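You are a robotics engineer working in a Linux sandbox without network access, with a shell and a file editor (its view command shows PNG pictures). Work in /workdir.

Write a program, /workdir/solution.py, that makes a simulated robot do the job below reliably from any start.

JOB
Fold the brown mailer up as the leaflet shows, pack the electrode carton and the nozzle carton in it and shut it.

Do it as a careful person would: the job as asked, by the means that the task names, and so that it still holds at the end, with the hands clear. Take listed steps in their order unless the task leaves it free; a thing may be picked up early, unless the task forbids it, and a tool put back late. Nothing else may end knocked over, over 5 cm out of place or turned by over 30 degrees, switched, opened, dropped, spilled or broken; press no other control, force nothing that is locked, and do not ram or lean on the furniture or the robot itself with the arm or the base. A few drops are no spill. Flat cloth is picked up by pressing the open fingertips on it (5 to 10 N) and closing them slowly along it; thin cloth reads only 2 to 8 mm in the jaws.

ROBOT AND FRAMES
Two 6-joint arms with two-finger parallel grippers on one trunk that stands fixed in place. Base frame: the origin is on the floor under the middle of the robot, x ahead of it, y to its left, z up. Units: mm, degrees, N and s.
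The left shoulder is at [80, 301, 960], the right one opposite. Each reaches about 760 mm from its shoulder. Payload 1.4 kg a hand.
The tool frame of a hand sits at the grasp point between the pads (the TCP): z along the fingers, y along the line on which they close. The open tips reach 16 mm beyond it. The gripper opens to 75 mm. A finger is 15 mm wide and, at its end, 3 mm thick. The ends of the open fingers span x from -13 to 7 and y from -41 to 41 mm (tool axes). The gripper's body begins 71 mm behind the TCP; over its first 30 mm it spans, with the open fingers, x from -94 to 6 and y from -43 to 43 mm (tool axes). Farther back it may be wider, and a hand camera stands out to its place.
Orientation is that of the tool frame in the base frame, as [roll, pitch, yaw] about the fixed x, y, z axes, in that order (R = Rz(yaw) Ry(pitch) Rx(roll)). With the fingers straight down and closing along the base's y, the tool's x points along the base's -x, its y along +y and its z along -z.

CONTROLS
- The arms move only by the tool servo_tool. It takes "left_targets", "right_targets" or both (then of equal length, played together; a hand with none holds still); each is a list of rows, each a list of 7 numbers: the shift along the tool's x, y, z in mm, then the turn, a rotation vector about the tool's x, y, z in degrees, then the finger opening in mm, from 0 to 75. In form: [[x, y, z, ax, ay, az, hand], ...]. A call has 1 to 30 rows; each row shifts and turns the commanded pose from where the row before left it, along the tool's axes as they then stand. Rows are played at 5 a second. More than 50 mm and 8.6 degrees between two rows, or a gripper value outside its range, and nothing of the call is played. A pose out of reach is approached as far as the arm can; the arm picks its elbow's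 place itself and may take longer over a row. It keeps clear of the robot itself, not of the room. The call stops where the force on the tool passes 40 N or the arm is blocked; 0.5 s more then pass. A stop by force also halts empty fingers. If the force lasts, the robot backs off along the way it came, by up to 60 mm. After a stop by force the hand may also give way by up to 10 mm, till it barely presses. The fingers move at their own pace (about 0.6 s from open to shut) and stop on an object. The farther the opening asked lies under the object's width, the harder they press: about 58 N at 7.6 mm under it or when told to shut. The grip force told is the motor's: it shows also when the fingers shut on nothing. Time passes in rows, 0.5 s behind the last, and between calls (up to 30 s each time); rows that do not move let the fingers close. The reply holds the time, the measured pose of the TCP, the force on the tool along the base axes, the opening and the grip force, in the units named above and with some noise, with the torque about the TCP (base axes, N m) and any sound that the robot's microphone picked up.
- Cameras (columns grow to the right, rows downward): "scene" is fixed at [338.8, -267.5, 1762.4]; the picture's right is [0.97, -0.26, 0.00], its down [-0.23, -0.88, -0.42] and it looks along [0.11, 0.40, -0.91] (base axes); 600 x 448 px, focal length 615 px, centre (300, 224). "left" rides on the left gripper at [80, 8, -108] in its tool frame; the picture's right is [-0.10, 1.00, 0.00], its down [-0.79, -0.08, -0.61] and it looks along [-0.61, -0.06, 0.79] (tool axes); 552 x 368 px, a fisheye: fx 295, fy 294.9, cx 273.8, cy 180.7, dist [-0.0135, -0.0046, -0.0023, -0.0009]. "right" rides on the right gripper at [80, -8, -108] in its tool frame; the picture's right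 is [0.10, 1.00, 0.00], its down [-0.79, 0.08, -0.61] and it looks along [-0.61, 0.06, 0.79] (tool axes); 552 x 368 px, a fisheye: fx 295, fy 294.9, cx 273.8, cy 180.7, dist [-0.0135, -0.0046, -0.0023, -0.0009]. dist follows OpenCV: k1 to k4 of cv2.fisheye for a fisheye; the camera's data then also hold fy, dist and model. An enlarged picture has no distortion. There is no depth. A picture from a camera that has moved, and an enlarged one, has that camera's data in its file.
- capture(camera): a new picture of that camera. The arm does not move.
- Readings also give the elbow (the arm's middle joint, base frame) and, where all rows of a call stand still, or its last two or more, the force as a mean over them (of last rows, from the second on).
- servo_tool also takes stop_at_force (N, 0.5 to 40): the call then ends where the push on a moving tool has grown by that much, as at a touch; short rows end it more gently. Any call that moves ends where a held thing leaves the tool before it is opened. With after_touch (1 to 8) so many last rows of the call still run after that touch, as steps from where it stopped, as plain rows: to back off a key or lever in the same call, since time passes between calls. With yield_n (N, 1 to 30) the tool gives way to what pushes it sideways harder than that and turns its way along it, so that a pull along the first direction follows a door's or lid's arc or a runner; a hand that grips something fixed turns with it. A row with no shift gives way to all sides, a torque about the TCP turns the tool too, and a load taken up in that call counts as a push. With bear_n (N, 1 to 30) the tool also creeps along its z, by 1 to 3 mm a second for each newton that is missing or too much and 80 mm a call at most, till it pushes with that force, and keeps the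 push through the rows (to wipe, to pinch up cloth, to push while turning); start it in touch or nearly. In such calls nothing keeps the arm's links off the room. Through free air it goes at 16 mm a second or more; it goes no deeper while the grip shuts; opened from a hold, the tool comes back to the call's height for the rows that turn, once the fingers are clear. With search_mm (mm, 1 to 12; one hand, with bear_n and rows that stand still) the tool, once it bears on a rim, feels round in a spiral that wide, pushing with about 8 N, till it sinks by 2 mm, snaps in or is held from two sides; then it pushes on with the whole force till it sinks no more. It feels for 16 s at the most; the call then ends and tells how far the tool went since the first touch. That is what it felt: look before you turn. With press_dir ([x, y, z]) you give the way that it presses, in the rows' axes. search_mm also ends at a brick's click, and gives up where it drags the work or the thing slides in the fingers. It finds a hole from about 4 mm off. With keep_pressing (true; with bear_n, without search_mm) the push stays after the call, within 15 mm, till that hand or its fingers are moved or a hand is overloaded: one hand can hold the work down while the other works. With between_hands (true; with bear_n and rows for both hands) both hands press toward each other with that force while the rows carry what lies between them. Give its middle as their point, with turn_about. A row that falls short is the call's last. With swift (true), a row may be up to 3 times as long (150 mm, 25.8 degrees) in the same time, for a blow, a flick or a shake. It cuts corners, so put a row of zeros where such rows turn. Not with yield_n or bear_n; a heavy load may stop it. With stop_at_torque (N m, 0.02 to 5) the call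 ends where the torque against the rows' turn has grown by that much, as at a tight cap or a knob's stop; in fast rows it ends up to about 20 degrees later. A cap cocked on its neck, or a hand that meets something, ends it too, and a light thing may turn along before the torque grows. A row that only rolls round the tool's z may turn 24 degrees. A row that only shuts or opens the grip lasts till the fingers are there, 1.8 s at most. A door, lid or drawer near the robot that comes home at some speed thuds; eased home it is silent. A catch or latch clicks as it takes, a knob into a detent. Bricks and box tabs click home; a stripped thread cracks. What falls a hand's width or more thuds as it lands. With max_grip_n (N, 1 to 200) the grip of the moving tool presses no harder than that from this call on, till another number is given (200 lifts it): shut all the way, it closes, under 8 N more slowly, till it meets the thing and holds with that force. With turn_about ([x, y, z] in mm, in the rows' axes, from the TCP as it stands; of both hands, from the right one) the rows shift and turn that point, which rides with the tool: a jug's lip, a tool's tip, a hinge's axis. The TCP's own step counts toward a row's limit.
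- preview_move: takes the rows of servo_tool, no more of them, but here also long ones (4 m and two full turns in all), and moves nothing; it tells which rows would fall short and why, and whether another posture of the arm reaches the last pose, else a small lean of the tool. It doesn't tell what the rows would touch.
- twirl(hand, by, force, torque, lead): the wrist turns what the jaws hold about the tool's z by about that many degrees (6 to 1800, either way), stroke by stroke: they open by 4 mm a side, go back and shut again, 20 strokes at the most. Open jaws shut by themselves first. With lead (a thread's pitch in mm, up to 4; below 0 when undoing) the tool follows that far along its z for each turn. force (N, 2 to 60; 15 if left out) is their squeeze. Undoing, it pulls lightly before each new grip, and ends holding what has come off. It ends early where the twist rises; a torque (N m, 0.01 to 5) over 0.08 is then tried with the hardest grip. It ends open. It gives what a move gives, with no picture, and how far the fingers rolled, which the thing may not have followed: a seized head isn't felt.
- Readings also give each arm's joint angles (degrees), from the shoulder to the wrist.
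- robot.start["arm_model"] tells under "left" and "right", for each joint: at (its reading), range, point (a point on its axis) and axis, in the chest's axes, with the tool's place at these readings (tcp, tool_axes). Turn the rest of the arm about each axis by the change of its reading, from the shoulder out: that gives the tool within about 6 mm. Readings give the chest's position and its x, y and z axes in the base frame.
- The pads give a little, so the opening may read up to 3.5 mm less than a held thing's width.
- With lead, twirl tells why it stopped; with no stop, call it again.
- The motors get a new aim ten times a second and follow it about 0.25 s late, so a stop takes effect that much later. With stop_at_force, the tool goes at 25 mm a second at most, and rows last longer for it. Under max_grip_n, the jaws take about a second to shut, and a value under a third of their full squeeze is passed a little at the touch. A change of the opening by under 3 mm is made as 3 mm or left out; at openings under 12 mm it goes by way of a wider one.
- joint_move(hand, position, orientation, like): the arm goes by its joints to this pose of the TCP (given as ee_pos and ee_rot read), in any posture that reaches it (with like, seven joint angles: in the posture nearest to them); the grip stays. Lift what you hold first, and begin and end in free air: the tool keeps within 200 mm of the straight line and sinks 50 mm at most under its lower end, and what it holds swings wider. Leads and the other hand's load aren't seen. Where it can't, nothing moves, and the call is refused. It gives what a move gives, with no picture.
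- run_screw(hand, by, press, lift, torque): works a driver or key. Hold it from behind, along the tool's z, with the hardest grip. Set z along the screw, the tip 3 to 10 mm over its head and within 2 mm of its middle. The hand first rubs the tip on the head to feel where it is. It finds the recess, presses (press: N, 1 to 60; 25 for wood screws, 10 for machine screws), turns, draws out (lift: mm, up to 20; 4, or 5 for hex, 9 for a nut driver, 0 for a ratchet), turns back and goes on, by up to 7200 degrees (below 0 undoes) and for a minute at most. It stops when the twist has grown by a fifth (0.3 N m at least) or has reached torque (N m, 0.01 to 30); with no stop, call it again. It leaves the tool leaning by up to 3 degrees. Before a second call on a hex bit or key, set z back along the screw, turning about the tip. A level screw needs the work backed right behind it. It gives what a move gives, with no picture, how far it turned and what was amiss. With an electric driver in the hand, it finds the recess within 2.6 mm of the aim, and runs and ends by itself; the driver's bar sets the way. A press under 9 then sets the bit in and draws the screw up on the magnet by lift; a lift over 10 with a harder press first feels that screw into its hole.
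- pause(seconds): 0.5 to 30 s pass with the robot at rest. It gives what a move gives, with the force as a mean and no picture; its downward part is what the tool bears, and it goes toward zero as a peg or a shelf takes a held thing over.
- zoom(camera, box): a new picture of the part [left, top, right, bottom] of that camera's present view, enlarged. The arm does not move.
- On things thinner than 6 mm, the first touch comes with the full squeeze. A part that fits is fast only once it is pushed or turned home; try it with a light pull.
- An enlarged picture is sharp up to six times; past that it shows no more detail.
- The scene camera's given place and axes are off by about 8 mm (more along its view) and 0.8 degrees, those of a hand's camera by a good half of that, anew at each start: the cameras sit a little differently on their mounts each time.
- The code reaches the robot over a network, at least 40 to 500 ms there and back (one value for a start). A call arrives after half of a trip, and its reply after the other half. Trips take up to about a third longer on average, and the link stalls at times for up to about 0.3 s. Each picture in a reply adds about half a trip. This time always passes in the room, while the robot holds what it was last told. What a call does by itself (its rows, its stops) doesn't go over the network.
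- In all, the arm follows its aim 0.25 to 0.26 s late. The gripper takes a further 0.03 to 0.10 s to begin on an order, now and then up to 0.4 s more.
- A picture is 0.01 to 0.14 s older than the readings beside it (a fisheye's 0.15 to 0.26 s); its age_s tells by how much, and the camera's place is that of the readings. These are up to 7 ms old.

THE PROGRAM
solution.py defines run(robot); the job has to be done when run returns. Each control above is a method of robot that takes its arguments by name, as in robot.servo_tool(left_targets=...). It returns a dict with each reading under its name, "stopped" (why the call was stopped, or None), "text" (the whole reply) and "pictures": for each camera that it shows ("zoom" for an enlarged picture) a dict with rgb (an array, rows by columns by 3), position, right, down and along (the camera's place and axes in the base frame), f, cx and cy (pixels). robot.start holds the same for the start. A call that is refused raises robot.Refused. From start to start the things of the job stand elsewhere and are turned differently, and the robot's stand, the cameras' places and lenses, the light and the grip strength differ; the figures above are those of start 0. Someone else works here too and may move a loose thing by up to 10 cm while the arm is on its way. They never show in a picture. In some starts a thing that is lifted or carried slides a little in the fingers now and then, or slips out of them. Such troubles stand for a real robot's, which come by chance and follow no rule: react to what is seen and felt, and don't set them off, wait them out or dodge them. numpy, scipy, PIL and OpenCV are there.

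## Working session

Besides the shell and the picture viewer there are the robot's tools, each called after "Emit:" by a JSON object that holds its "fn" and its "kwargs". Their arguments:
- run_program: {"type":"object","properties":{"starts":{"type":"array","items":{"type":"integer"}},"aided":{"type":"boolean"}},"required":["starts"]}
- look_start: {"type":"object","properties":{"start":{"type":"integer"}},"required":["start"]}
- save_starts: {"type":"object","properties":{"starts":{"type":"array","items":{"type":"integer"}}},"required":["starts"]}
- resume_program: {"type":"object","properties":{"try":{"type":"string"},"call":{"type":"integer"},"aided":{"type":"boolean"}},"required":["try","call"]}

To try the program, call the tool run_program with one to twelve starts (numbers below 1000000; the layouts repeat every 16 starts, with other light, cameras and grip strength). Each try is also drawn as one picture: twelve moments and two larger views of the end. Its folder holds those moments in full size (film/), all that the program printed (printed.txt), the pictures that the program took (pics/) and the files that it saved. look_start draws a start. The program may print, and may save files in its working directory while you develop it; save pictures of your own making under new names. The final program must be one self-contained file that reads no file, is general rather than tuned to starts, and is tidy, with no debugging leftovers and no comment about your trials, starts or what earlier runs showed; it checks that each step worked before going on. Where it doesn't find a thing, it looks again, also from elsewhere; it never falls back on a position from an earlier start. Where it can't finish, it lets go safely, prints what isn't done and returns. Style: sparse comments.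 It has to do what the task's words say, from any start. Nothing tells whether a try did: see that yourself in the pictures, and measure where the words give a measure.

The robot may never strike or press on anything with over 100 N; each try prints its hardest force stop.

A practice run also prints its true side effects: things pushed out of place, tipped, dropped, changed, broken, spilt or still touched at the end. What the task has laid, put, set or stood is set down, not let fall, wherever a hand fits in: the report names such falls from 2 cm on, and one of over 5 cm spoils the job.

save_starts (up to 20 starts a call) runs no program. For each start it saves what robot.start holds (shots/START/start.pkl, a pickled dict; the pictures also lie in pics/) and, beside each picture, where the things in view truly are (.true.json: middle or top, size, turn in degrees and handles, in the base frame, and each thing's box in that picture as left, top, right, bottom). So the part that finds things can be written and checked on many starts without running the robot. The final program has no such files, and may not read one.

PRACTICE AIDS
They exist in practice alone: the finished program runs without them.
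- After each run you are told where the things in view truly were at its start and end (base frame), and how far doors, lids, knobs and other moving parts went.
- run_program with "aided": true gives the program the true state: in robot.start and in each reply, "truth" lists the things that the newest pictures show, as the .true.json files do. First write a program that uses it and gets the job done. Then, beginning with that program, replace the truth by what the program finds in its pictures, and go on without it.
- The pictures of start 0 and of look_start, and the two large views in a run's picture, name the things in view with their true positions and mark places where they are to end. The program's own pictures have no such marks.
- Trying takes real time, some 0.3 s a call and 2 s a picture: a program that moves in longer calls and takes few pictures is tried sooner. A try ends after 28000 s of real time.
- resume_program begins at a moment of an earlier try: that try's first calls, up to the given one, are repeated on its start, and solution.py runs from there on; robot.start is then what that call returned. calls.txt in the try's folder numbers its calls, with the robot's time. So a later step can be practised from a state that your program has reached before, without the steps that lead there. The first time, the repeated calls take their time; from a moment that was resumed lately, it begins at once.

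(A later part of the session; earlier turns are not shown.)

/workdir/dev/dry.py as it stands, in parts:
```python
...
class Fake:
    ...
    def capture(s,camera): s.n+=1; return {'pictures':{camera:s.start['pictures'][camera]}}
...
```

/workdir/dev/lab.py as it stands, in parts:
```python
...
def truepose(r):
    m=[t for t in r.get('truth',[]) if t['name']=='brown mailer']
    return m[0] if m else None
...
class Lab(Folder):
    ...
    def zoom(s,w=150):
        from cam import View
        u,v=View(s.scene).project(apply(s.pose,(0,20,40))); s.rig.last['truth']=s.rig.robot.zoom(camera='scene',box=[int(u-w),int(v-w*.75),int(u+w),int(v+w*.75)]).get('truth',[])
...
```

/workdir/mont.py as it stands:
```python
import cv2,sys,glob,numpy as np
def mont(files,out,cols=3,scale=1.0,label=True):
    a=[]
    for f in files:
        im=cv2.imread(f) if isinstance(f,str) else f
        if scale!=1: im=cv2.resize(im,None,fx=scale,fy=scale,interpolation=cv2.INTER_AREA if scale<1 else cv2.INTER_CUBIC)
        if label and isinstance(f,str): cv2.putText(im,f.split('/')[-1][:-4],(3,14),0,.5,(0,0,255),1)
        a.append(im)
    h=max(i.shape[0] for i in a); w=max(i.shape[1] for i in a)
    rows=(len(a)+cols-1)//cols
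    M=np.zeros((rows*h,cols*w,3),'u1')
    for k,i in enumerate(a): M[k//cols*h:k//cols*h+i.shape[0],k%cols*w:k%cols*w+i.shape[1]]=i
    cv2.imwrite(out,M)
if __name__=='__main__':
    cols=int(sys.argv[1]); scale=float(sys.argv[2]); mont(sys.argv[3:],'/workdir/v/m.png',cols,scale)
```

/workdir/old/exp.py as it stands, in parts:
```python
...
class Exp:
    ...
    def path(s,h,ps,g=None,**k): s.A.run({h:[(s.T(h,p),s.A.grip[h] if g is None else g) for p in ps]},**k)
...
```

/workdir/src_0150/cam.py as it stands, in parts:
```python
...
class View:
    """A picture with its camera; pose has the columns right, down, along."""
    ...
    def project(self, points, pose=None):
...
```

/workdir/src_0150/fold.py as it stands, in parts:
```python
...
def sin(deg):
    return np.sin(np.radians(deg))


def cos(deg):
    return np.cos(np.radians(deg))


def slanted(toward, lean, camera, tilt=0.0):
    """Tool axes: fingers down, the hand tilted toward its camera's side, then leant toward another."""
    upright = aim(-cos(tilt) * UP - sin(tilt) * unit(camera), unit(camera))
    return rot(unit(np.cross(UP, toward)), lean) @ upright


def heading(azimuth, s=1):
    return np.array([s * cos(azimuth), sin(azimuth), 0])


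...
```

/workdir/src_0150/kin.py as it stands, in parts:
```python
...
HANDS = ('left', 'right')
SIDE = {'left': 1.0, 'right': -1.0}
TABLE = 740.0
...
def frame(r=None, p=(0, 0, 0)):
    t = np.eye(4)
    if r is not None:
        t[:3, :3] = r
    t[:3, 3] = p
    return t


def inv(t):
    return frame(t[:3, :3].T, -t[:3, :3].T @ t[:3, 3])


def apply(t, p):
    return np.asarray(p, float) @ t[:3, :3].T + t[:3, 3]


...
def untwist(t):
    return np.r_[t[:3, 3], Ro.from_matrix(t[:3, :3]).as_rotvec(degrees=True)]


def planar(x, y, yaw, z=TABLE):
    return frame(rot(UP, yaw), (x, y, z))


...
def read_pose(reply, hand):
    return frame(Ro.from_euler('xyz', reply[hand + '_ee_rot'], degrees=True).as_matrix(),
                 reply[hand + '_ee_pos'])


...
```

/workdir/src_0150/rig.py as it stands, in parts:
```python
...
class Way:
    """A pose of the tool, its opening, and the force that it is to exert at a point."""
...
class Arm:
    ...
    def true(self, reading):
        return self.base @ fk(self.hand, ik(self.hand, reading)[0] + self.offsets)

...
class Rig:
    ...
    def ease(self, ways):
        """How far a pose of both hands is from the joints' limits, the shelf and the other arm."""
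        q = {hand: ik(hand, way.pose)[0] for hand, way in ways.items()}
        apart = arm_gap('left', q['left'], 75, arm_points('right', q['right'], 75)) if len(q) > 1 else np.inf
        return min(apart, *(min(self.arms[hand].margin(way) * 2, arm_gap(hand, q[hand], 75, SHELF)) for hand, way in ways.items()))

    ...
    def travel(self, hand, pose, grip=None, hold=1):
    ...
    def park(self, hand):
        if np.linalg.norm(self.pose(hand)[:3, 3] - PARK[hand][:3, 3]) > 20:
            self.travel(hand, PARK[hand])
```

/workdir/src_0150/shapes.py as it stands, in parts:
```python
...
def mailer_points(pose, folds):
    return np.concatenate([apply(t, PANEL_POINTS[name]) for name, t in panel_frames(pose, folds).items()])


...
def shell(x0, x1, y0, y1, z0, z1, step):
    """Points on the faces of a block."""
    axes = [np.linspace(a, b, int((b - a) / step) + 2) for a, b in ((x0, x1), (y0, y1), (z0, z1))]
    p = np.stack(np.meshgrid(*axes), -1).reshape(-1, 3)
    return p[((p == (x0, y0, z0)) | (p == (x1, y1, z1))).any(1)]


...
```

View /workdir/v/m.png

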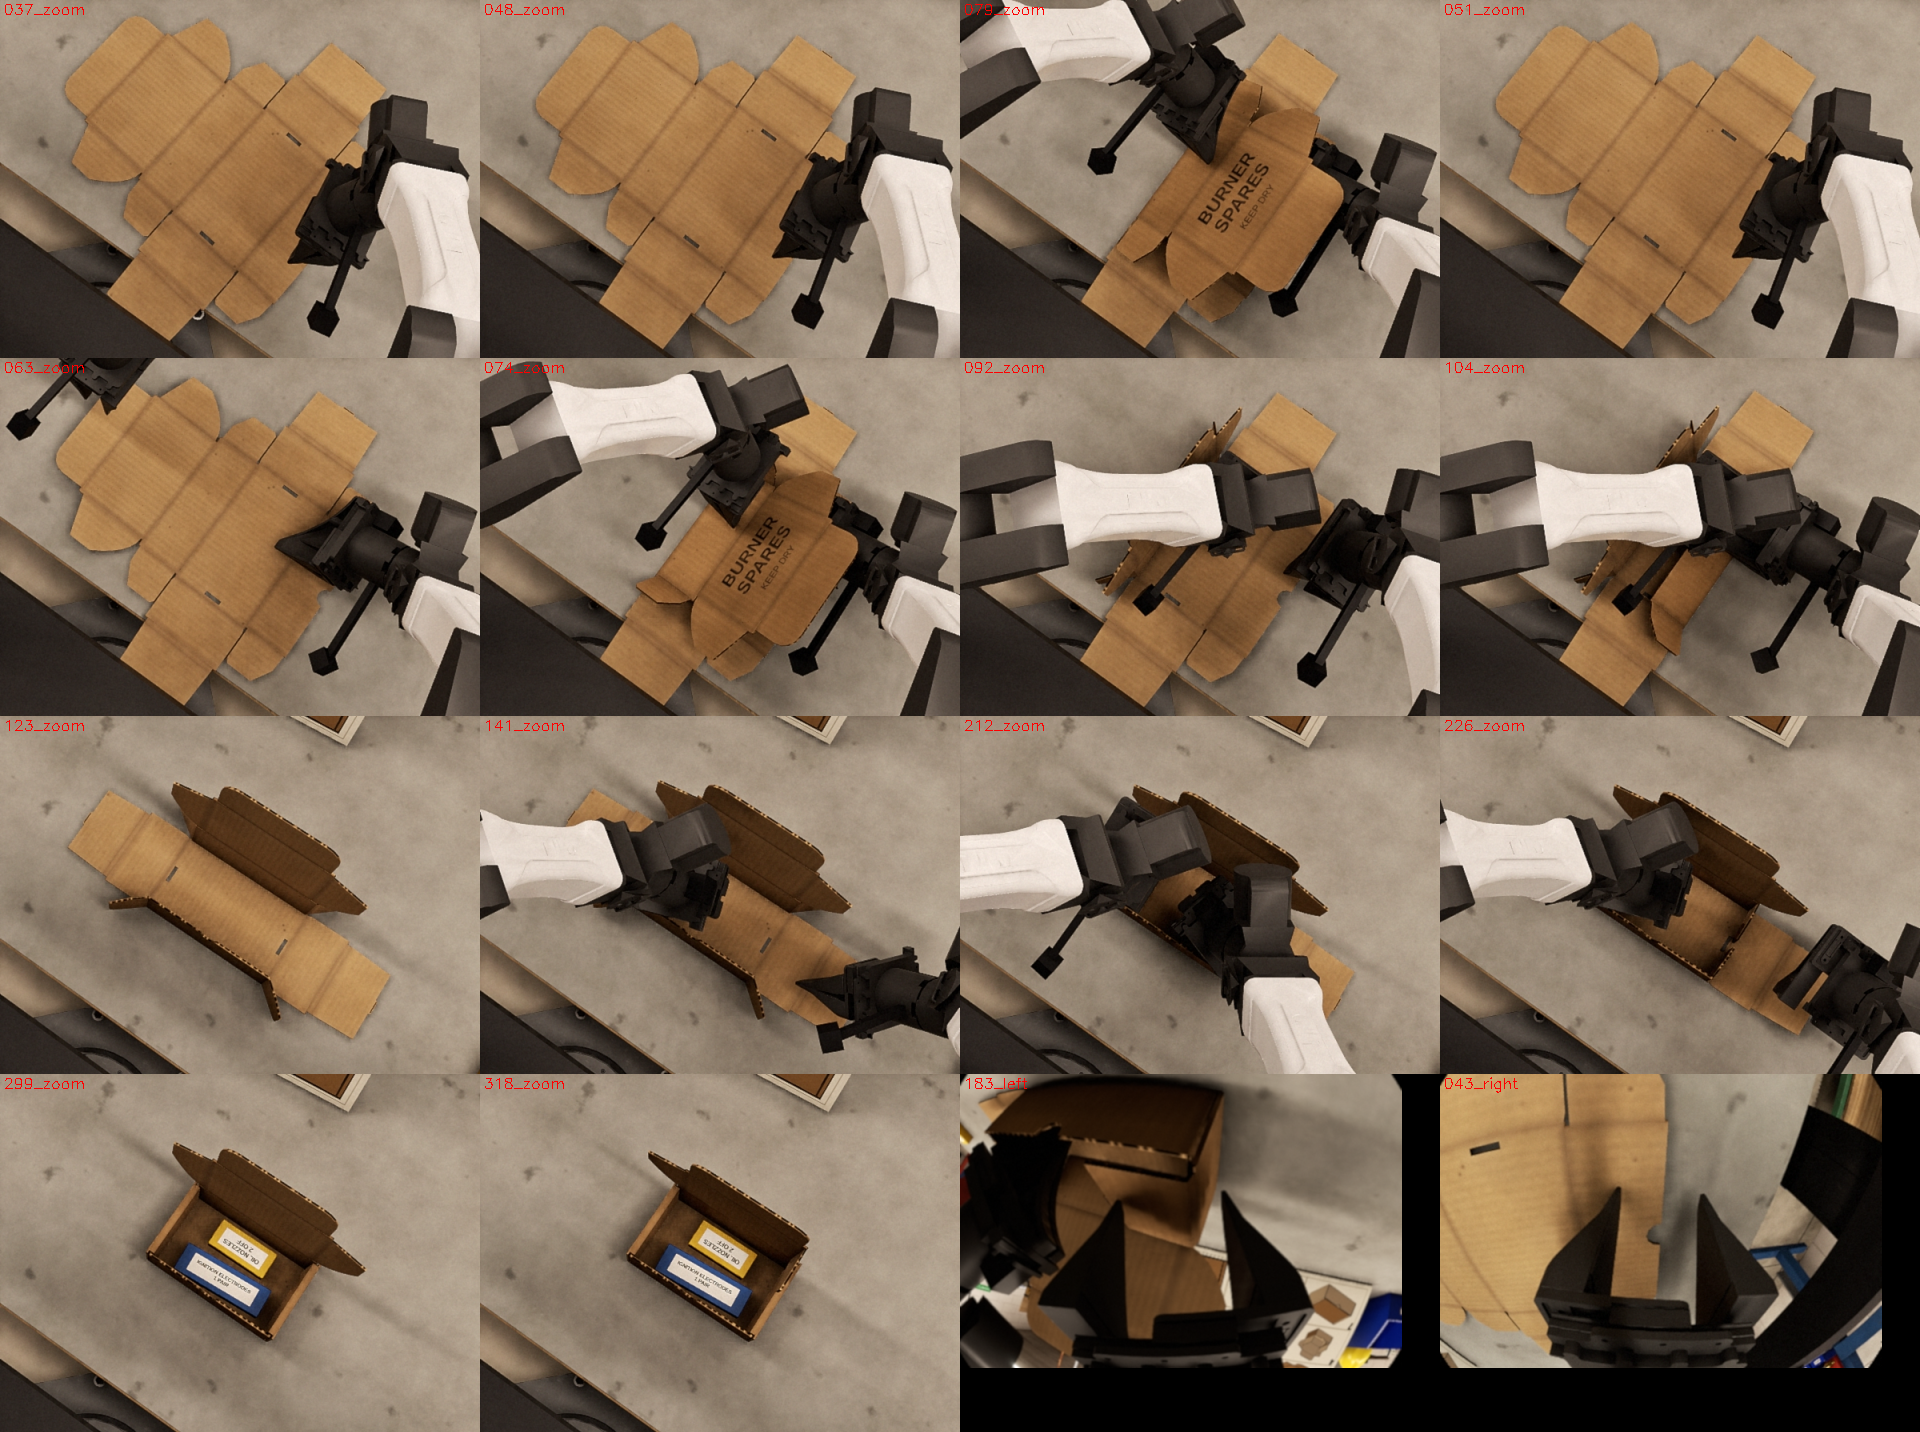

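```bash
cd /workdir; cat dev/t_cal2.py; python3 - <<'E'
import sys,pickle; sys.path.insert(0,'src')
from cam import *
from mont import mont
np.set_printoptions(precision=1,suppress=True,linewidth=170)
ims=[]
for s in range(16):
    d=pickle.load(open(f'shots/{s}/start.pkl','rb'))
    for h in HANDS:
        v=View(d['pictures'][h]); T=read_pose(d,h); m=inv(T)@v.given
        if s<5: print(s,h,untwist(m),v.f,v.fy,v.c,v.dist,v.rgb.shape)
        if s<6:
            im=v.rgb[:,:,::-1].copy()
            for k in (1,-1):
              for x in (-5.5,6.5):
                u=v.project(apply(T,(x,k*37.5,16))); cv2.circle(im,tuple(np.round(u).astype(int)),1,(0,0,255),-1)
            ims.append(im)
mont(ims,'v/m.png',4,.85)
for h in HANDS:
  for s in (14,4):
    c=pickle.load(open(f'dev/cal{s}.pkl','rb'))[h]; B0=frame(None,(400,0,740)); print(s,h,c['dq'],untwist(c['mount']),untwist(inv(B0)@c['base']@B0))
E
ls runs/00*/ | head -70
```

```text
import pickle,sys
from blank import *
from scipy.optimize import least_squares
np.set_printoptions(precision=2,suppress=True,linewidth=150)
data=pickle.load(open(sys.argv[1]+'.fit','rb'))
def grav(h,q):
    T,ps,ax=fk(h,q,True)
    coms=[((ps[1]+ps[2])/2,1.2,1),((ps[2]+ps[3])/2,1.0,2),((ps[3]+ps[4])/2,.45,3),(ps[5],.4,4),(apply(T,(-44,0,-90)),.7,5)]
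    return np.array([sum(ax[j]@np.cross((c-ps[j])/1000,[0,0,-9.8*m]) for c,m,k in coms if k>=j) for j in range(6)])
for h in HANDS:
    D=[d for d in data if d['h']==h]
    qs=[ik(h,read_pose(d['r'],h))[0] for d in D]
    C=[inv(read_pose(d['r'],h))@d['given'] for d in D]
    print('mount sd',np.std([untwist(c) for c in C],0), np.mean([untwist(c) for c in C],0))
    G=[grav(h,q) for q in qs]
    dirs=[np.sign(qs[i]-qs[i-1]) if i else np.zeros(6) for i in range(len(D))]
    for name,use in [('off+mount',[0,1]),('+base',[0,1,2]),('+grav',[0,1,3]),('+base+grav',[0,1,2,3]),('+base+gain',[0,1,2,4]),('+base+dir',[0,1,2,5]),('+base+grav+dir',[0,1,2,3,5]),('all',[0,1,2,3,4,5])]:
        def res(x):
            P=np.zeros((6,6)); P[use]=x.reshape(-1,6); out=[]
            for d,q,c,g,s in zip(D,qs,C,G,dirs):
                B=frame(None,(400,0,740))
                T=B@twist(P[2])@inv(B)@fk(h,q+P[0]+P[3]*g*.1+P[4]*(q-np.mean(qs,0))/50+P[5]*s)@c@twist(P[1])
                tip=inv(c)
                out.append(untwist(inv(T@tip)@d['true']@tip)*[1,1,1,3,3,3])
            return np.r_[np.ravel(out),x*.05]
        r=least_squares(res,np.zeros(6*len(use)))
        e=r.fun[:6*len(D)].reshape(-1,6)/[1,1,1,3,3,3]
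        print(h,name,'rms',e.std(0)); 
        if name in('off+mount','+base','+base+grav','all'): print(r.x.reshape(-1,6))
0 left [  80.7    7.6 -108.4  -28.4  -31.4   91.8] 295.0 294.9 [273.8 180.7] [-0. -0. -0. -0.] (368, 552, 3)
0 right [  80.3   -7.9 -107.3  -30.5  -27.8   81.2] 295.0 294.9 [273.8 180.7] [-0. -0. -0. -0.] (368, 552, 3)
1 left [  79.8    7.6 -108.2  -28.5  -31.2   91.9] 295.0 294.9 [273.8 180.7] [-0. -0. -0. -0.] (368, 552, 3)
1 right [  80.    -8.1 -107.4  -30.6  -27.6   81.2] 295.0 294.9 [273.8 180.7] [-0. -0. -0. -0.] (368, 552, 3)
2 left [  80.1    7.4 -108.5  -28.4  -31.4   91.7] 295.0 294.9 [273.8 180.7] [-0. -0. -0. -0.] (368, 552, 3)
2 right [  79.7   -8.  -107.4  -30.6  -27.8   81.1] 295.0 294.9 [273.8 180.7] [-0. -0. -0. -0.] (368, 552, 3)
3 left [  80.4    8.3 -108.3  -28.4  -31.4   91.8] 295.0 294.9 [273.8 180.7] [-0. -0. -0. -0.] (368, 552, 3)
3 right [  79.9   -7.8 -107.2  -30.5  -27.7   81.1] 295.0 294.9 [273.8 180.7] [-0. -0. -0. -0.] (368, 552, 3)
4 left [  79.4    8.3 -108.   -28.4  -31.4   91.7] 295.0 294.9 [273.8 180.7] [-0. -0. -0. -0.] (368, 552, 3)
4 right [  79.5   -7.7 -107.7  -30.5  -27.7   81.1] 295.0 294.9 [273.8 180.7] [-0. -0. -0. -0.] (368, 552, 3)
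14 left [-1.   0.   0.8  1.6 -1.4 -0.2] [ 4.5 -2.1  0.4  0.   0.2 -0. ] [ 8.2 -2.7  1.1 -0.   0.  -0.8]
4 left [-0.8  0.2  0.6 -1.4 -2.2  1. ] [-1.1  5.8  4.3 -0.1 -0.2 -0.4] [-3.   3.7  0.9  0.6 -0.2  0.1]
14 right [ 0.2  1.1 -0.5 -1.6  0.2  1.3] [-0.9  3.8 -6.9  0.1 -0.1  0.4] [-5.7 -2.9  2.5 -0.1 -0.5 -0.5]
4 right [ 0.1  0.5  0.1 -0.1  0.8 -2.3] [ 0.8  1.6 -2.7  0.4  0.4 -0.5] [ 1.5  0.5  1.3 -0.5 -0.3  0.3]
runs/002_start8/:
calls.txt
film
film.png
pics
printed.txt
solution.py

runs/003_start4/:
calls.txt
film
film.png
pics
printed.txt
solution.py
zooms.pkl

runs/004_start15/:
calls.txt
film
film.png
pics
printed.txt
solution.py

runs/005_start4/:
cal.pkl
cal.pkl.fit
calls.txt
film
film.png
pics
printed.txt
solution.py

runs/006_start14/:
cal.pkl
cal.pkl.fit
calls.txt
film
film.png
pics
printed.txt
shape.pkl
solution.py

runs/007_start14/:
calls.txt
film
film.png
pics
printed.txt
shape.pkl
solution.py

runs/008_start14/:
calls.txt
film
film.png
pics
printed.txt
shape.pkl
solution.py

runs/009_start14/:
calls.txt
film
film.png
pics
printed.txt
```

View /workdir/v/m.png

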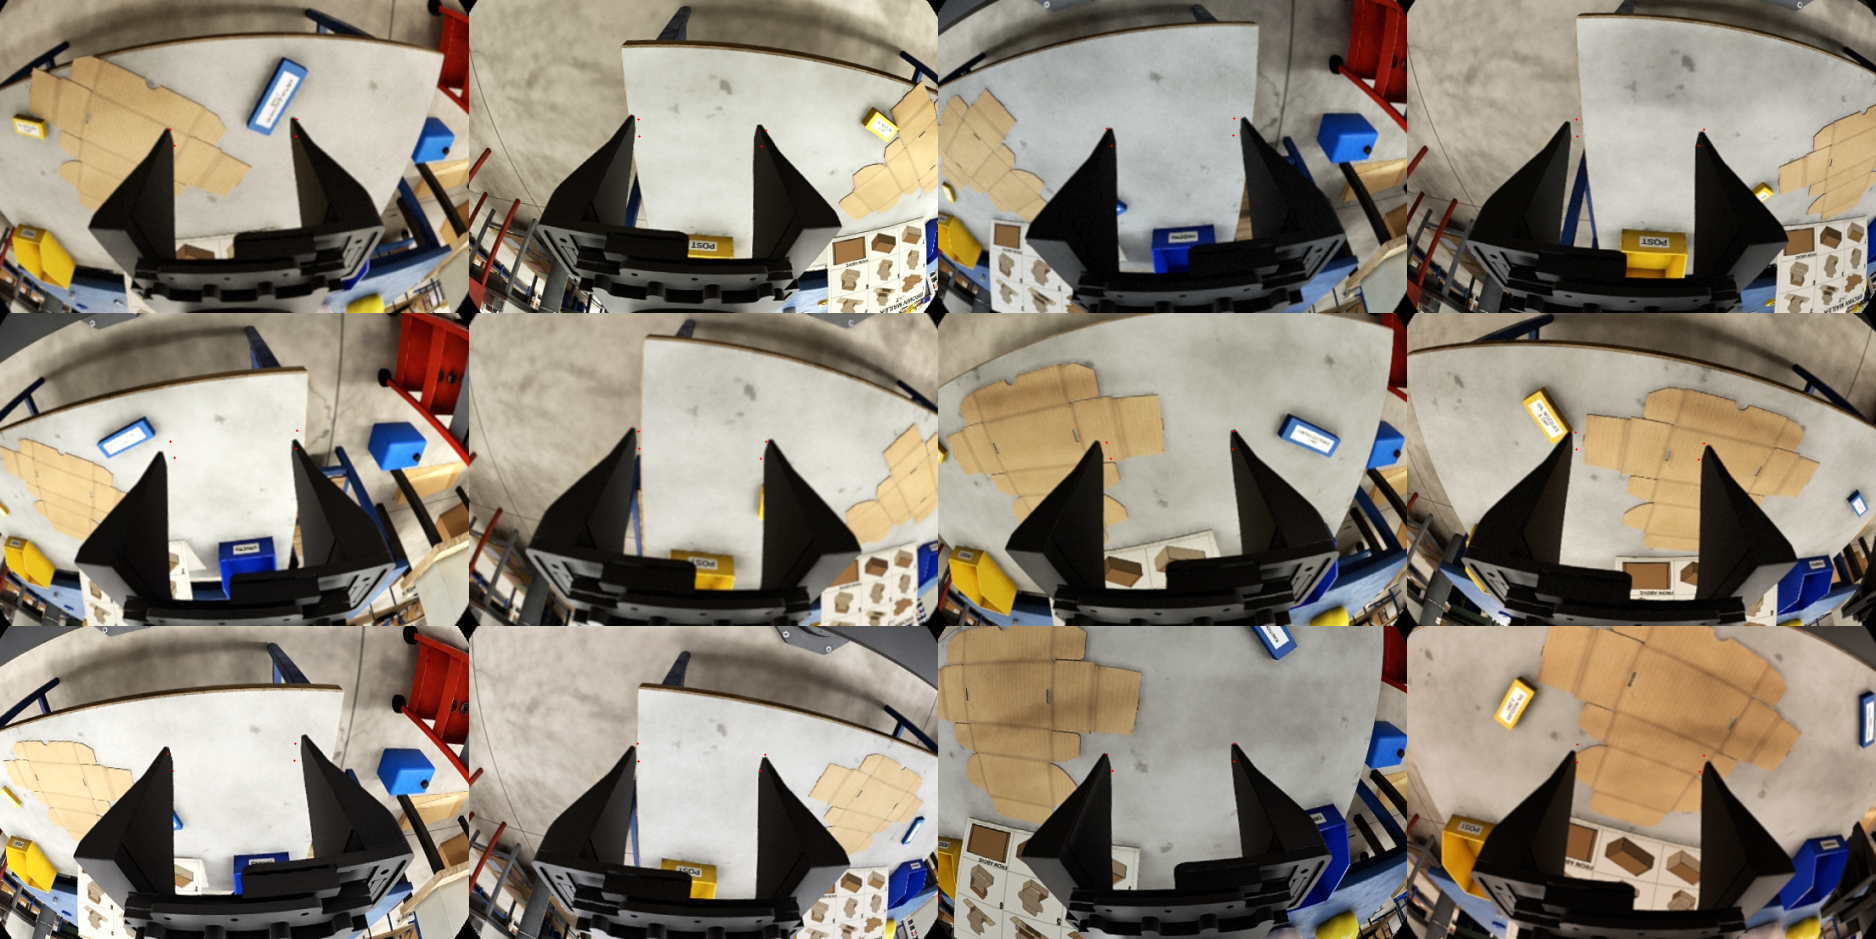

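```bash
cd /workdir; cat > solution.py <<'E'
import sys; sys.path.insert(0,'/workdir/dev')
from lab import *
from cam import View
STANCES=[(90,0,180,0,170),(90,28,180,22,130),(90,55,180,0,80),(100,42,225,0,110),(180,0,180,30,130),(180,20,90,40,90),(180,0,90,8,170),(90,40,180,10,60)]
def run(robot):
    rig=Rig(robot); out=dict(start=robot.start,views=[])
    m=truepose(robot.start); M=planar(*m['centre'][:2],m['yaw'])
    rig.things=np.r_[mailer_points(M,{}),shell(620,640,-400,400,760,1050,25)]
    for h in HANDS: rig.park(h)
    print(list(rig.last.get('pictures',{})),type(rig.last.get('pictures')))
    r=robot.capture(camera='scene'); out['scene']=r; out['parked']={k:v for k,v in rig.last.items() if k!='pictures'}
    v=View(r['pictures']['scene']); uv=v.project(mailer_points(M,{})); lo,hi=uv.min(0)-18,uv.max(0)+18
    box=[int(max(0,lo[0])),int(max(0,lo[1])),int(min(600,hi[0])),int(min(448,hi[1]))]
    out['zoom']=robot.zoom(camera='scene',box=box); print(box,out['zoom']['pictures']['zoom']['rgb'].shape)
    centre=apply(M,(0,55,0))
    for h in HANDS:
        s=SIDE[h]; flip=np.diag([1,s,1.])
        for az,lean,cam,tilt,z in STANCES:
            axes=slanted(flip@heading(az),lean,flip@heading(cam),tilt)
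            ray=axes@(-sin(24),0,cos(24))
            for f in (0,.3,.6,1,1.5):
                goal=centre*(1-f)+f*np.array([380,60*s,TABLE]) if f<=1 else np.array([380,140*s,TABLE])
                eye=axes@(80,0,-124); d=(z+eye[2])/-ray[2]
                T=frame(axes,goal-d*ray-axes@(80,0,-108))
                if rig.ease({h:Way(T,75)})>22: break
            else: print('skip',h,az,lean,cam,tilt); continue
            try: rig.travel(h,T,75,hold=3)
            except Trouble as e: print(e); continue
            r=robot.capture(camera=h)
            out['views'].append(dict(h=h,pic=r['pictures'][h],r={k:v for k,v in rig.last.items() if k!='pictures'},f=f,cmd=rig.arms[h].command))
        rig.park(h)
    out['scene2']=robot.capture(camera='scene')
    pickle.dump(out,open('survey.pkl','wb'))
E
cat > /tmp/d.py <<'E'
import sys; sys.path.insert(0,'/workdir/dev'); sys.path.insert(0,'/workdir')
import dry,json,os,time
from lab import *
import solution
os.chdir('/tmp')
for s in range(16):
    f=dry.Fake(s); t=json.load(open(f'/workdir/shots/{s}/pics/000_scene.true.json')); f.start['truth']=t if isinstance(t,list) else t['things']
    t0=time.time(); solution.run(f); o=pickle.load(open('survey.pkl','rb')); print(s,round(f.t),round(time.time()-t0),[v['f'] for v in o['views']])
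E
python3 /tmp/d.py 2>&1 | grep -v '^\[' | tail -50
```

```text
0 59 2 [0.6, 0, 0, 0, 0, 0, 0.3, 0, 1, 0, 0, 0, 0, 0, 0.6, 0]
1 58 2 [1, 0, 0, 0, 0, 0, 0.6, 0, 0.6, 0, 0, 0, 0, 0, 0.3, 0]
2 58 3 [1, 0, 0, 0, 0, 0, 0.6, 0, 1, 0, 0, 0, 0, 0, 0.6, 0]
3 59 3 [1, 0, 0, 0, 0, 0, 0.6, 0, 1, 0, 0, 0, 0, 0, 0.6, 0]
4 60 3 [1, 0, 0, 0, 0, 0, 0.6, 0, 1, 0, 0, 0, 0, 0, 0.6, 0]
DRY: {'shelf': 19}
5 61 3 [0, 0.6, 0, 0, 0, 0, 0, 0, 0, 1, 0, 0, 0, 0, 0, 0]
6 58 2 [1, 0, 0, 0, 0, 0, 0.3, 0, 0.6, 0, 0, 0, 0, 0, 0, 0]
7 60 4 [1, 0, 0, 0, 0, 0, 0.6, 0, 1, 0, 0, 0, 0, 0, 0.6, 0]
8 61 3 [0, 1, 0.6, 0.3, 1, 0.6, 0, 1, 0.6, 1, 0.6, 0.3, 1, 0.6, 0, 1]
DRY: {'shelf': 18}
DRY: {'shelf': 17}
9 59 2 [0.6, 1, 0, 0, 0, 0, 0, 0, 0, 1, 0, 0, 0, 0, 0, 0]
10 58 2 [1, 0, 0, 0, 0, 0, 0.6, 0, 1, 0, 0, 0, 0, 0, 0.6, 0]
DRY: {'shelf': 18}
11 58 2 [1, 0.6, 0, 0, 0.3, 0, 0.3, 0, 0, 1, 0, 0, 0.3, 0, 0, 0]
12 58 2 [0.6, 0, 0, 0, 0, 0, 0.3, 0, 0.6, 0, 0, 0, 0, 0, 0.3, 0]
13 58 2 [0.6, 0, 0, 0, 0, 0, 0, 0, 1, 0, 0, 0, 0, 0, 0.3, 0]
DRY: {'shelf': 18}
DRY: {'shelf': 20}
14 59 2 [0, 0.3, 0, 0, 0, 0, 0, 0, 0.6, 1, 0, 0, 0, 0, 0.3, 0]
DRY: {'shelf': 19}
DRY: {'shelf': 17}
15 58 2 [0.6, 0.3, 0, 0, 0.3, 0, 0, 0, 0, 1, 0, 0, 0.3, 0, 0, 0]
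```

Emit:
{"fn": "run_program", "kwargs": {"starts": [16,17,18,19,20,21,22,23,24,25,26,27], "aided": true}}

```text
start 16: the program ran to its end; ended at 63 s after 39 calls; force stops 0; side effects: none; picture: runs/064_start16/film.png
truly, at the start (base frame, mm): brown mailer middle [453.0, 150.0, 741.0], turned -125.0 degrees; electrode carton middle [400.0, 385.0, 748.0], turned -27.0 degrees; brown mailer inside top [456.0, 147.0, 743.0], turned -125.0 degrees; nozzle carton middle [399.0, -64.0, 748.0], turned 71.0 degrees; brown mailer front wall middle [387.0, 196.0, 741.0], turned to 0.0 degrees (shut 90.0, open 0.0); brown mailer right front ear middle [326.0, 107.0, 741.0], turned to -0.0 degrees (shut 90.0, open 0.0); brown mailer left front ear middle [449.0, 283.0, 741.0], turned to -0.0 degrees (shut 90.0, open 0.0); brown mailer right outer wall middle [385.0, 53.0, 741.0], turned to -0.0 degrees (shut 90.0, open 0.0); brown mailer left outer wall middle [520.0, 246.0, 741.0], turned to -0.0 degrees (shut 90.0, open 0.0); brown mailer right wall top middle [366.0, 26.0, 741.0], turned to -0.0 degrees (shut 90.0, open 0.0); brown mailer left wall top middle [539.0, 273.0, 741.0], turned to -0.0 degrees (shut 90.0, open 0.0); brown mailer right inner wall middle [348.0, 0.0, 741.0], turned to -0.0 degrees (shut 90.0, open 0.0); brown mailer left inner wall middle [557.0, 299.0, 741.0], turned to -0.0 degrees (shut 90.0, open 0.0); brown mailer back wall middle [519.0, 103.0, 741.0], turned to -0.0 degrees (shut 90.0, open 0.0); brown mailer right back ear middle [457.0, 16.0, 741.0], turned to 0.0 degrees (shut 90.0, open 0.0); brown mailer left back ear middle [580.0, 192.0, 741.0], turned to 0.0 degrees (shut 90.0, open 0.0)
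truly, at the end (base frame, mm): brown mailer middle [453.0, 150.0, 741.0], turned -125.0 degrees; electrode carton middle [400.0, 385.0, 748.0], turned -27.0 degrees; brown mailer inside top [456.0, 147.0, 743.0], turned -125.0 degrees; nozzle carton middle [399.0, -64.0, 748.0], turned 71.0 degrees; brown mailer left front ear middle [449.0, 283.0, 741.0], turned to -0.0 degrees (shut 90.0, open 0.0); brown mailer front wall middle [387.0, 196.0, 741.0], turned to 0.0 degrees (shut 90.0, open 0.0); brown mailer left wall top middle [539.0, 273.0, 741.0], turned to -0.0 degrees (shut 90.0, open 0.0); brown mailer left outer wall middle [520.0, 246.0, 741.0], turned to -0.0 degrees (shut 90.0, open 0.0); brown mailer left inner wall middle [557.0, 299.0, 741.0], turned to -0.0 degrees (shut 90.0, open 0.0); brown mailer right front ear middle [326.0, 107.0, 741.0], turned to -0.0 degrees (shut 90.0, open 0.0)
truly, parts that move: brown mailer front wall turns from 90 (shut) to 0 (open) degrees: 0 at the start, 0 to 0 on the way, 0 at the end; brown mailer right front ear turns from 90 (shut) to 0 (open) degrees: -0 at the start, -0 to -0 on the way, -0 at the end; brown mailer left front ear turns from 90 (shut) to 0 (open) degrees: -0 at the start, -0 to -0 on the way, -0 at the end; brown mailer right outer wall turns from 90 (shut) to 0 (open) degrees: -0 at the start, -0 to -0 on the way, -0 at the end; brown mailer left outer wall turns from 90 (shut) to 0 (open) degrees: -0 at the start, -0 to -0 on the way, -0 at the end; brown mailer right wall top turns from 90 (shut) to 0 (open) degrees: -0 at the start, -0 to -0 on the way, -0 at the end; brown mailer left wall top turns from 90 (shut) to 0 (open) degrees: -0 at the start, -0 to -0 on the way, -0 at the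 end; brown mailer right inner wall turns from 90 (shut) to 0 (open) degrees: -0 at the start, -0 to -0 on the way, -0 at the end
[] <class 'dict'>
[243, 139, 441, 345] (448, 600, 3)

start 17: the program ran to its end; ended at 63 s after 39 calls; force stops 0; side effects: none; picture: runs/064_start17/film.png
truly, at the start (base frame, mm): brown mailer middle [435.0, -82.0, 741.0], turned -62.0 degrees; electrode carton middle [583.0, 248.0, 748.0], turned 35.0 degrees; brown mailer inside top [439.0, -80.0, 743.0], turned -62.0 degrees; nozzle carton middle [577.0, -315.0, 748.0], turned -31.0 degrees; brown mailer left inner wall middle [350.0, 80.0, 741.0], turned to -0.0 degrees (shut 90.0, open 0.0); brown mailer left wall top middle [365.0, 51.0, 741.0], turned to -0.0 degrees (shut 90.0, open 0.0); brown mailer left outer wall middle [380.0, 22.0, 741.0], turned to -0.0 degrees (shut 90.0, open 0.0); brown mailer left front ear middle [315.0, -24.0, 741.0], turned to -0.0 degrees (shut 90.0, open 0.0); brown mailer left back ear middle [456.0, 50.0, 741.0], turned to 0.0 degrees (shut 90.0, open 0.0); brown mailer left lid wing middle [532.0, 80.0, 741.0], turned to 0.0 degrees (shut 90.0, open 0.0); brown mailer front wall middle [364.0, -120.0, 741.0], turned to 0.0 degrees (shut 90.0, open 0.0); brown mailer back wall middle [507.0, -45.0, 741.0], turned to -0.0 degrees (shut 90.0, open 0.0); brown mailer lid middle [577.0, -8.0, 741.0], turned to -0.0 degrees (shut 90.0, open 0.0); brown mailer right front ear middle [415.0, -214.0, 741.0], turned to -0.0 degrees (shut 90.0, open 0.0); brown mailer tuck flap middle [644.0, 28.0, 741.0], turned to -0.0 degrees (shut 90.0, open 0.0); brown mailer right outer wall middle [490.0, -187.0, 741.0],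 turned to -0.0 degrees (shut 90.0, open 0.0)
truly, at the end (base frame, mm): brown mailer middle [435.0, -82.0, 741.0], turned -62.0 degrees; electrode carton middle [583.0, 248.0, 748.0], turned 35.0 degrees; brown mailer inside top [439.0, -80.0, 743.0], turned -62.0 degrees; nozzle carton middle [577.0, -315.0, 748.0], turned -31.0 degrees; brown mailer right front ear middle [415.0, -214.0, 741.0], turned to -0.0 degrees (shut 90.0, open 0.0); brown mailer right inner wall middle [520.0, -244.0, 741.0], turned to -0.0 degrees (shut 90.0, open 0.0); brown mailer right wall top middle [505.0, -216.0, 741.0], turned to -0.0 degrees (shut 90.0, open 0.0); brown mailer front wall middle [364.0, -120.0, 741.0], turned to 0.0 degrees (shut 90.0, open 0.0); brown mailer right outer wall middle [490.0, -187.0, 741.0], turned to -0.0 degrees (shut 90.0, open 0.0); brown mailer left inner wall middle [350.0, 80.0, 741.0], turned to -0.0 degrees (shut 90.0, open 0.0)
truly, parts that move: brown mailer left inner wall turns from 90 (shut) to 0 (open) degrees: -0 at the start, -0 to -0 on the way, -0 at the end; brown mailer left wall top turns from 90 (shut) to 0 (open) degrees: -0 at the start, -0 to -0 on the way, -0 at the end; brown mailer left outer wall turns from 90 (shut) to 0 (open) degrees: -0 at the start, -0 to -0 on the way, -0 at the end; brown mailer left front ear turns from 90 (shut) to 0 (open) degrees: -0 at the start, -0 to -0 on the way, -0 at the end; brown mailer left back ear turns from 90 (shut) to 0 (open) degrees: 0 at the start, 0 to 0 on the way, 0 at the end; brown mailer left lid wing turns from 90 (shut) to 0 (open) degrees: 0 at the start, 0 to 0 on the way, 0 at the end; brown mailer front wall turns from 90 (shut) to 0 (open) degrees: 0 at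 the start, 0 to 0 on the way, 0 at the end; brown mailer back wall turns from 90 (shut) to 0 (open) degrees: -0 at the start, -0 to -0 on the way, -0 at the end
[] <class 'dict'>
[163, 169, 416, 361] (448, 600, 3)

start 18: the program ran to its end; ended at 65 s after 39 calls; force stops 0; side effects: none; picture: runs/064_start18/film.png
truly, at the start (base frame, mm): brown mailer middle [494.0, 38.0, 741.0], turned -121.0 degrees; electrode carton middle [392.0, 269.0, 748.0], turned 107.0 degrees; brown mailer inside top [497.0, 36.0, 743.0], turned -121.0 degrees; nozzle carton middle [563.0, -365.0, 748.0], turned -169.0 degrees; brown mailer front wall middle [425.0, 80.0, 741.0], turned to 0.0 degrees (shut 90.0, open 0.0); brown mailer right front ear middle [370.0, -13.0, 741.0], turned to -0.0 degrees (shut 90.0, open 0.0); brown mailer left front ear middle [481.0, 171.0, 741.0], turned to -0.0 degrees (shut 90.0, open 0.0); brown mailer right outer wall middle [433.0, -63.0, 741.0], turned to -0.0 degrees (shut 90.0, open 0.0); brown mailer right wall top middle [416.0, -91.0, 741.0], turned to -0.0 degrees (shut 90.0, open 0.0); brown mailer left outer wall middle [554.0, 139.0, 741.0], turned to -0.0 degrees (shut 90.0, open 0.0); brown mailer right inner wall middle [400.0, -118.0, 741.0], turned to -0.0 degrees (shut 90.0, open 0.0); brown mailer left wall top middle [571.0, 168.0, 741.0], turned to -0.0 degrees (shut 90.0, open 0.0); brown mailer left inner wall middle [588.0, 195.0, 741.0], turned to -0.0 degrees (shut 90.0, open 0.0); brown mailer back wall middle [563.0, -4.0, 741.0], turned to -0.0 degrees (shut 90.0, open 0.0); brown mailer right back ear middle [507.0, -95.0, 741.0], turned to 0.0 degrees (shut 90.0, open 0.0);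 brown mailer left back ear middle [617.0, 89.0, 741.0], turned to 0.0 degrees (shut 90.0, open 0.0)
truly, at the end (base frame, mm): brown mailer middle [494.0, 38.0, 741.0], turned -121.0 degrees; electrode carton middle [392.0, 269.0, 748.0], turned 107.0 degrees; brown mailer inside top [497.0, 36.0, 743.0], turned -121.0 degrees; nozzle carton middle [563.0, -365.0, 748.0], turned -169.0 degrees; brown mailer right inner wall middle [400.0, -118.0, 741.0], turned to -0.0 degrees (shut 90.0, open 0.0); brown mailer left front ear middle [481.0, 171.0, 741.0], turned to -0.0 degrees (shut 90.0, open 0.0); brown mailer right wall top middle [416.0, -91.0, 741.0], turned to -0.0 degrees (shut 90.0, open 0.0)
truly, parts that move: brown mailer front wall turns from 90 (shut) to 0 (open) degrees: 0 at the start, 0 to 0 on the way, 0 at the end; brown mailer right front ear turns from 90 (shut) to 0 (open) degrees: -0 at the start, -0 to -0 on the way, -0 at the end; brown mailer left front ear turns from 90 (shut) to 0 (open) degrees: -0 at the start, -0 to -0 on the way, -0 at the end; brown mailer right outer wall turns from 90 (shut) to 0 (open) degrees: -0 at the start, -0 to -0 on the way, -0 at the end; brown mailer right wall top turns from 90 (shut) to 0 (open) degrees: -0 at the start, -0 to -0 on the way, -0 at the end; brown mailer left outer wall turns from 90 (shut) to 0 (open) degrees: -0 at the start, -0 to -0 on the way, -0 at the end; brown mailer right inner wall turns from 90 (shut) to 0 (open) degrees: -0 at the start, -0 to -0 on the way, -0 at the end; brown mailer left wall top turns from 90 (shut) to 0 (open) degrees: -0 at the start, -0 to -0 on the way, -0 at the end
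[] <class 'dict'>
[247, 116, 457, 327] (448, 600, 3)

start 19: the program ran to its end; ended at 73 s after 39 calls; force stops 0; side effects: none; picture: runs/064_start19/film.png
truly, at the start (base frame, mm): brown mailer middle [460.0, 28.0, 741.0], turned -92.0 degrees; electrode carton middle [508.0, 475.0, 748.0], turned 65.0 degrees; brown mailer inside top [464.0, 28.0, 743.0], turned -92.0 degrees; nozzle carton middle [414.0, -238.0, 748.0], turned 34.0 degrees; brown mailer right front ear middle [377.0, -77.0, 741.0], turned to -0.0 degrees (shut 90.0, open 0.0); brown mailer front wall middle [379.0, 30.0, 741.0], turned to 0.0 degrees (shut 90.0, open 0.0); brown mailer right outer wall middle [456.0, -90.0, 741.0], turned to -0.0 degrees (shut 90.0, open 0.0); brown mailer right wall top middle [455.0, -123.0, 741.0], turned to -0.0 degrees (shut 90.0, open 0.0); brown mailer right inner wall middle [454.0, -155.0, 741.0], turned to -0.0 degrees (shut 90.0, open 0.0); brown mailer left front ear middle [384.0, 138.0, 741.0], turned to -0.0 degrees (shut 90.0, open 0.0); brown mailer right back ear middle [536.0, -82.0, 741.0], turned to 0.0 degrees (shut 90.0, open 0.0); brown mailer left outer wall middle [463.0, 146.0, 741.0], turned to -0.0 degrees (shut 90.0, open 0.0); brown mailer back wall middle [541.0, 25.0, 741.0], turned to -0.0 degrees (shut 90.0, open 0.0); brown mailer left wall top middle [465.0, 179.0, 741.0], turned to -0.0 degrees (shut 90.0, open 0.0); brown mailer left inner wall middle [466.0, 211.0, 741.0], turned to -0.0 degrees (shut 90.0, open 0.0); brown mailer left back ear middle [543.0, 133.0, 741.0], turned to 0.0 degrees (shut 90.0, open 0.0)
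truly, at the end (base frame, mm): brown mailer middle [460.0, 28.0, 741.0], turned -92.0 degrees; electrode carton middle [508.0, 475.0, 748.0], turned 65.0 degrees; brown mailer inside top [464.0, 28.0, 743.0], turned -92.0 degrees; nozzle carton middle [414.0, -238.0, 748.0], turned 34.0 degrees; brown mailer left inner wall middle [466.0, 211.0, 741.0], turned to -0.0 degrees (shut 90.0, open 0.0); brown mailer left front ear middle [384.0, 138.0, 741.0], turned to -0.0 degrees (shut 90.0, open 0.0); brown mailer left wall top middle [465.0, 179.0, 741.0], turned to -0.0 degrees (shut 90.0, open 0.0); brown mailer right inner wall middle [454.0, -155.0, 741.0], turned to -0.0 degrees (shut 90.0, open 0.0); brown mailer left outer wall middle [463.0, 146.0, 741.0], turned to -0.0 degrees (shut 90.0, open 0.0); brown mailer right wall top middle [455.0, -123.0, 741.0], turned to -0.0 degrees (shut 90.0, open 0.0); brown mailer right front ear middle [377.0, -77.0, 741.0], turned to -0.0 degrees (shut 90.0, open 0.0)
truly, parts that move: brown mailer right front ear turns from 90 (shut) to 0 (open) degrees: -0 at the start, -0 to -0 on the way, -0 at the end; brown mailer front wall turns from 90 (shut) to 0 (open) degrees: 0 at the start, 0 to 0 on the way, 0 at the end; brown mailer right outer wall turns from 90 (shut) to 0 (open) degrees: -0 at the start, -0 to -0 on the way, -0 at the end; brown mailer right wall top turns from 90 (shut) to 0 (open) degrees: -0 at the start, -0 to -0 on the way, -0 at the end; brown mailer right inner wall turns from 90 (shut) to 0 (open) degrees: -0 at the start, -0 to -0 on the way, -0 at the end; brown mailer left front ear turns from 90 (shut) to 0 (open) degrees: -0 at the start, -0 to -0 on the way, -0 at the end; brown mailer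 right back ear turns from 90 (shut) to 0 (open) degrees: 0 at the start, 0 to 0 on the way, 0 at the end; brown mailer left outer wall turns from 90 (shut) to 0 (open) degrees: -0 at the start, -0 to -0 on the way, -0 at the end
[] <class 'dict'>
[223, 106, 478, 348] (448, 600, 3)

start 20: the program ran to its end; ended at 66 s after 39 calls; force stops 0; side effects: none; picture: runs/064_start20/film.png
truly, at the start (base frame, mm): brown mailer middle [472.0, 30.0, 741.0], turned -98.0 degrees; electrode carton middle [575.0, 295.0, 748.0], turned -168.0 degrees; brown mailer inside top [476.0, 29.0, 743.0], turned -98.0 degrees; nozzle carton middle [528.0, -245.0, 748.0], turned -153.0 degrees; brown mailer right front ear middle [378.0, -65.0, 741.0], turned to -0.0 degrees (shut 90.0, open 0.0); brown mailer right wall top middle [450.0, -119.0, 741.0], turned to -0.0 degrees (shut 90.0, open 0.0); brown mailer right outer wall middle [455.0, -87.0, 741.0], turned to -0.0 degrees (shut 90.0, open 0.0); brown mailer right inner wall middle [446.0, -151.0, 741.0], turned to -0.0 degrees (shut 90.0, open 0.0); brown mailer front wall middle [392.0, 42.0, 741.0], turned to 0.0 degrees (shut 90.0, open 0.0); brown mailer right back ear middle [535.0, -88.0, 741.0], turned to 0.0 degrees (shut 90.0, open 0.0); brown mailer left front ear middle [409.0, 148.0, 741.0], turned to -0.0 degrees (shut 90.0, open 0.0); brown mailer back wall middle [553.0, 18.0, 741.0], turned to -0.0 degrees (shut 90.0, open 0.0); brown mailer left outer wall middle [489.0, 147.0, 741.0], turned to -0.0 degrees (shut 90.0, open 0.0); brown mailer right lid wing middle [617.0, -91.0, 741.0], turned to 0.0 degrees (shut 90.0, open 0.0); brown mailer left wall top middle [494.0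, 179.0, 741.0], turned to -0.0 degrees (shut 90.0, open 0.0); brown mailer lid middle [631.0, 7.0, 741.0], turned to -0.0 degrees (shut 90.0, open 0.0)
truly, at the end (base frame, mm): brown mailer middle [472.0, 30.0, 741.0], turned -98.0 degrees; electrode carton middle [575.0, 295.0, 748.0], turned -168.0 degrees; brown mailer inside top [476.0, 29.0, 743.0], turned -98.0 degrees; nozzle carton middle [528.0, -245.0, 748.0], turned -153.0 degrees; brown mailer left inner wall middle [499.0, 211.0, 741.0], turned to -0.0 degrees (shut 90.0, open 0.0); brown mailer left front ear middle [409.0, 148.0, 741.0], turned to -0.0 degrees (shut 90.0, open 0.0); brown mailer right inner wall middle [446.0, -151.0, 741.0], turned to -0.0 degrees (shut 90.0, open 0.0); brown mailer left wall top middle [494.0, 179.0, 741.0], turned to -0.0 degrees (shut 90.0, open 0.0); brown mailer left outer wall middle [489.0, 147.0, 741.0], turned to -0.0 degrees (shut 90.0, open 0.0); brown mailer right wall top middle [450.0, -119.0, 741.0], turned to -0.0 degrees (shut 90.0, open 0.0)
truly, parts that move: brown mailer right front ear turns from 90 (shut) to 0 (open) degrees: -0 at the start, -0 to -0 on the way, -0 at the end; brown mailer right wall top turns from 90 (shut) to 0 (open) degrees: -0 at the start, -0 to -0 on the way, -0 at the end; brown mailer right outer wall turns from 90 (shut) to 0 (open) degrees: -0 at the start, -0 to -0 on the way, -0 at the end; brown mailer right inner wall turns from 90 (shut) to 0 (open) degrees: -0 at the start, -0 to -0 on the way, -0 at the end; brown mailer front wall turns from 90 (shut) to 0 (open) degrees: 0 at the start, 0 to 0 on the way, 0 at the end; brown mailer right back ear turns from 90 (shut) to 0 (open) degrees: 0 at the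 start, 0 to 0 on the way, 0 at the end; brown mailer left front ear turns from 90 (shut) to 0 (open) degrees: -0 at the start, -0 to -0 on the way, -0 at the end; brown mailer back wall turns from 90 (shut) to 0 (open) degrees: -0 at the start, -0 to -0 on the way, -0 at the end
[] <class 'dict'>
[218, 93, 470, 331] (448, 600, 3)

start 21: the program ran to its end; ended at 66 s after 39 calls; force stops 0; side effects: none; picture: runs/064_start21/film.png
truly, at the start (base frame, mm): brown mailer middle [306.0, 29.0, 741.0], turned -108.0 degrees; electrode carton middle [262.0, 405.0, 748.0], turned -146.0 degrees; brown mailer inside top [309.0, 28.0, 743.0], turned -108.0 degrees; nozzle carton middle [319.0, -223.0, 748.0], turned -38.0 degrees; brown mailer left inner wall middle [361.0, 203.0, 741.0], turned to -0.0 degrees (shut 90.0, open 0.0); brown mailer left wall top middle [351.0, 173.0, 741.0], turned to -0.0 degrees (shut 90.0, open 0.0); brown mailer left outer wall middle [341.0, 141.0, 741.0], turned to -0.0 degrees (shut 90.0, open 0.0); brown mailer left front ear middle [262.0, 155.0, 741.0], turned to -0.0 degrees (shut 90.0, open 0.0); brown mailer left back ear middle [414.0, 107.0, 741.0], turned to 0.0 degrees (shut 90.0, open 0.0); brown mailer right outer wall middle [270.0, -84.0, 741.0], turned to -0.0 degrees (shut 90.0, open 0.0); brown mailer right wall top middle [260.0, -115.0, 741.0], turned to -0.0 degrees (shut 90.0, open 0.0); brown mailer right front ear middle [197.0, -50.0, 741.0], turned to -0.0 degrees (shut 90.0, open 0.0); brown mailer right inner wall middle [251.0, -145.0, 741.0], turned to -0.0 degrees (shut 90.0, open 0.0); brown mailer right back ear middle [349.0, -97.0, 741.0], turned to 0.0 degrees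 (shut 90.0, open 0.0); brown mailer front wall middle [229.0, 53.0, 741.0], turned to 0.0 degrees (shut 90.0, open 0.0); brown mailer back wall middle [383.0, 4.0, 741.0], turned to -0.0 degrees (shut 90.0, open 0.0)
truly, at the end (base frame, mm): brown mailer middle [306.0, 29.0, 741.0], turned -108.0 degrees; electrode carton middle [262.0, 405.0, 748.0], turned -146.0 degrees; brown mailer inside top [309.0, 28.0, 743.0], turned -108.0 degrees; nozzle carton middle [319.0, -223.0, 748.0], turned -38.0 degrees; brown mailer left inner wall middle [361.0, 203.0, 741.0], turned to -0.0 degrees (shut 90.0, open 0.0); brown mailer left wall top middle [351.0, 173.0, 741.0], turned to -0.0 degrees (shut 90.0, open 0.0); brown mailer left front ear middle [262.0, 155.0, 741.0], turned to -0.0 degrees (shut 90.0, open 0.0); brown mailer right inner wall middle [251.0, -145.0, 741.0], turned to -0.0 degrees (shut 90.0, open 0.0); brown mailer left outer wall middle [341.0, 141.0, 741.0], turned to -0.0 degrees (shut 90.0, open 0.0); brown mailer right wall top middle [260.0, -115.0, 741.0], turned to -0.0 degrees (shut 90.0, open 0.0); brown mailer right back ear middle [349.0, -97.0, 741.0], turned to 0.0 degrees (shut 90.0, open 0.0); brown mailer right outer wall middle [270.0, -84.0, 741.0], turned to -0.0 degrees (shut 90.0, open 0.0); brown mailer left back ear middle [414.0, 107.0, 741.0], turned to 0.0 degrees (shut 90.0, open 0.0); brown mailer right lid wing middle [429.0, -113.0, 741.0], turned to 0.0 degrees (shut 90.0, open 0.0); brown mailer front wall middle [229.0, 53.0, 741.0], turned to 0.0 degrees (shut 90.0, open 0.0)
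truly, parts that move: brown mailer left inner wall turns from 90 (shut) to 0 (open) degrees: -0 at the start, -0 to -0 on the way, -0 at the end; brown mailer left wall top turns from 90 (shut) to 0 (open) degrees: -0 at the start, -0 to -0 on the way, -0 at the end; brown mailer left outer wall turns from 90 (shut) to 0 (open) degrees: -0 at the start, -0 to -0 on the way, -0 at the end; brown mailer left front ear turns from 90 (shut) to 0 (open) degrees: -0 at the start, -0 to -0 on the way, -0 at the end; brown mailer left back ear turns from 90 (shut) to 0 (open) degrees: 0 at the start, 0 to 0 on the way, 0 at the end; brown mailer right outer wall turns from 90 (shut) to 0 (open) degrees: -0 at the start, -0 to -0 on the way, -0 at the end; brown mailer right wall top turns from 90 (shut) to 0 (open) degrees: -0 at the start, -0 to -0 on the way, -0 at the end; brown mailer right front ear turns from 90 (shut) to 0 (open) degrees: -0 at the start, -0 to -0 on the way, -0 at the end
[] <class 'dict'>
[242, 115, 497, 337] (448, 600, 3)

start 22: the program ran to its end; ended at 63 s after 39 calls; force stops 0; side effects: none; picture: runs/064_start22/film.png
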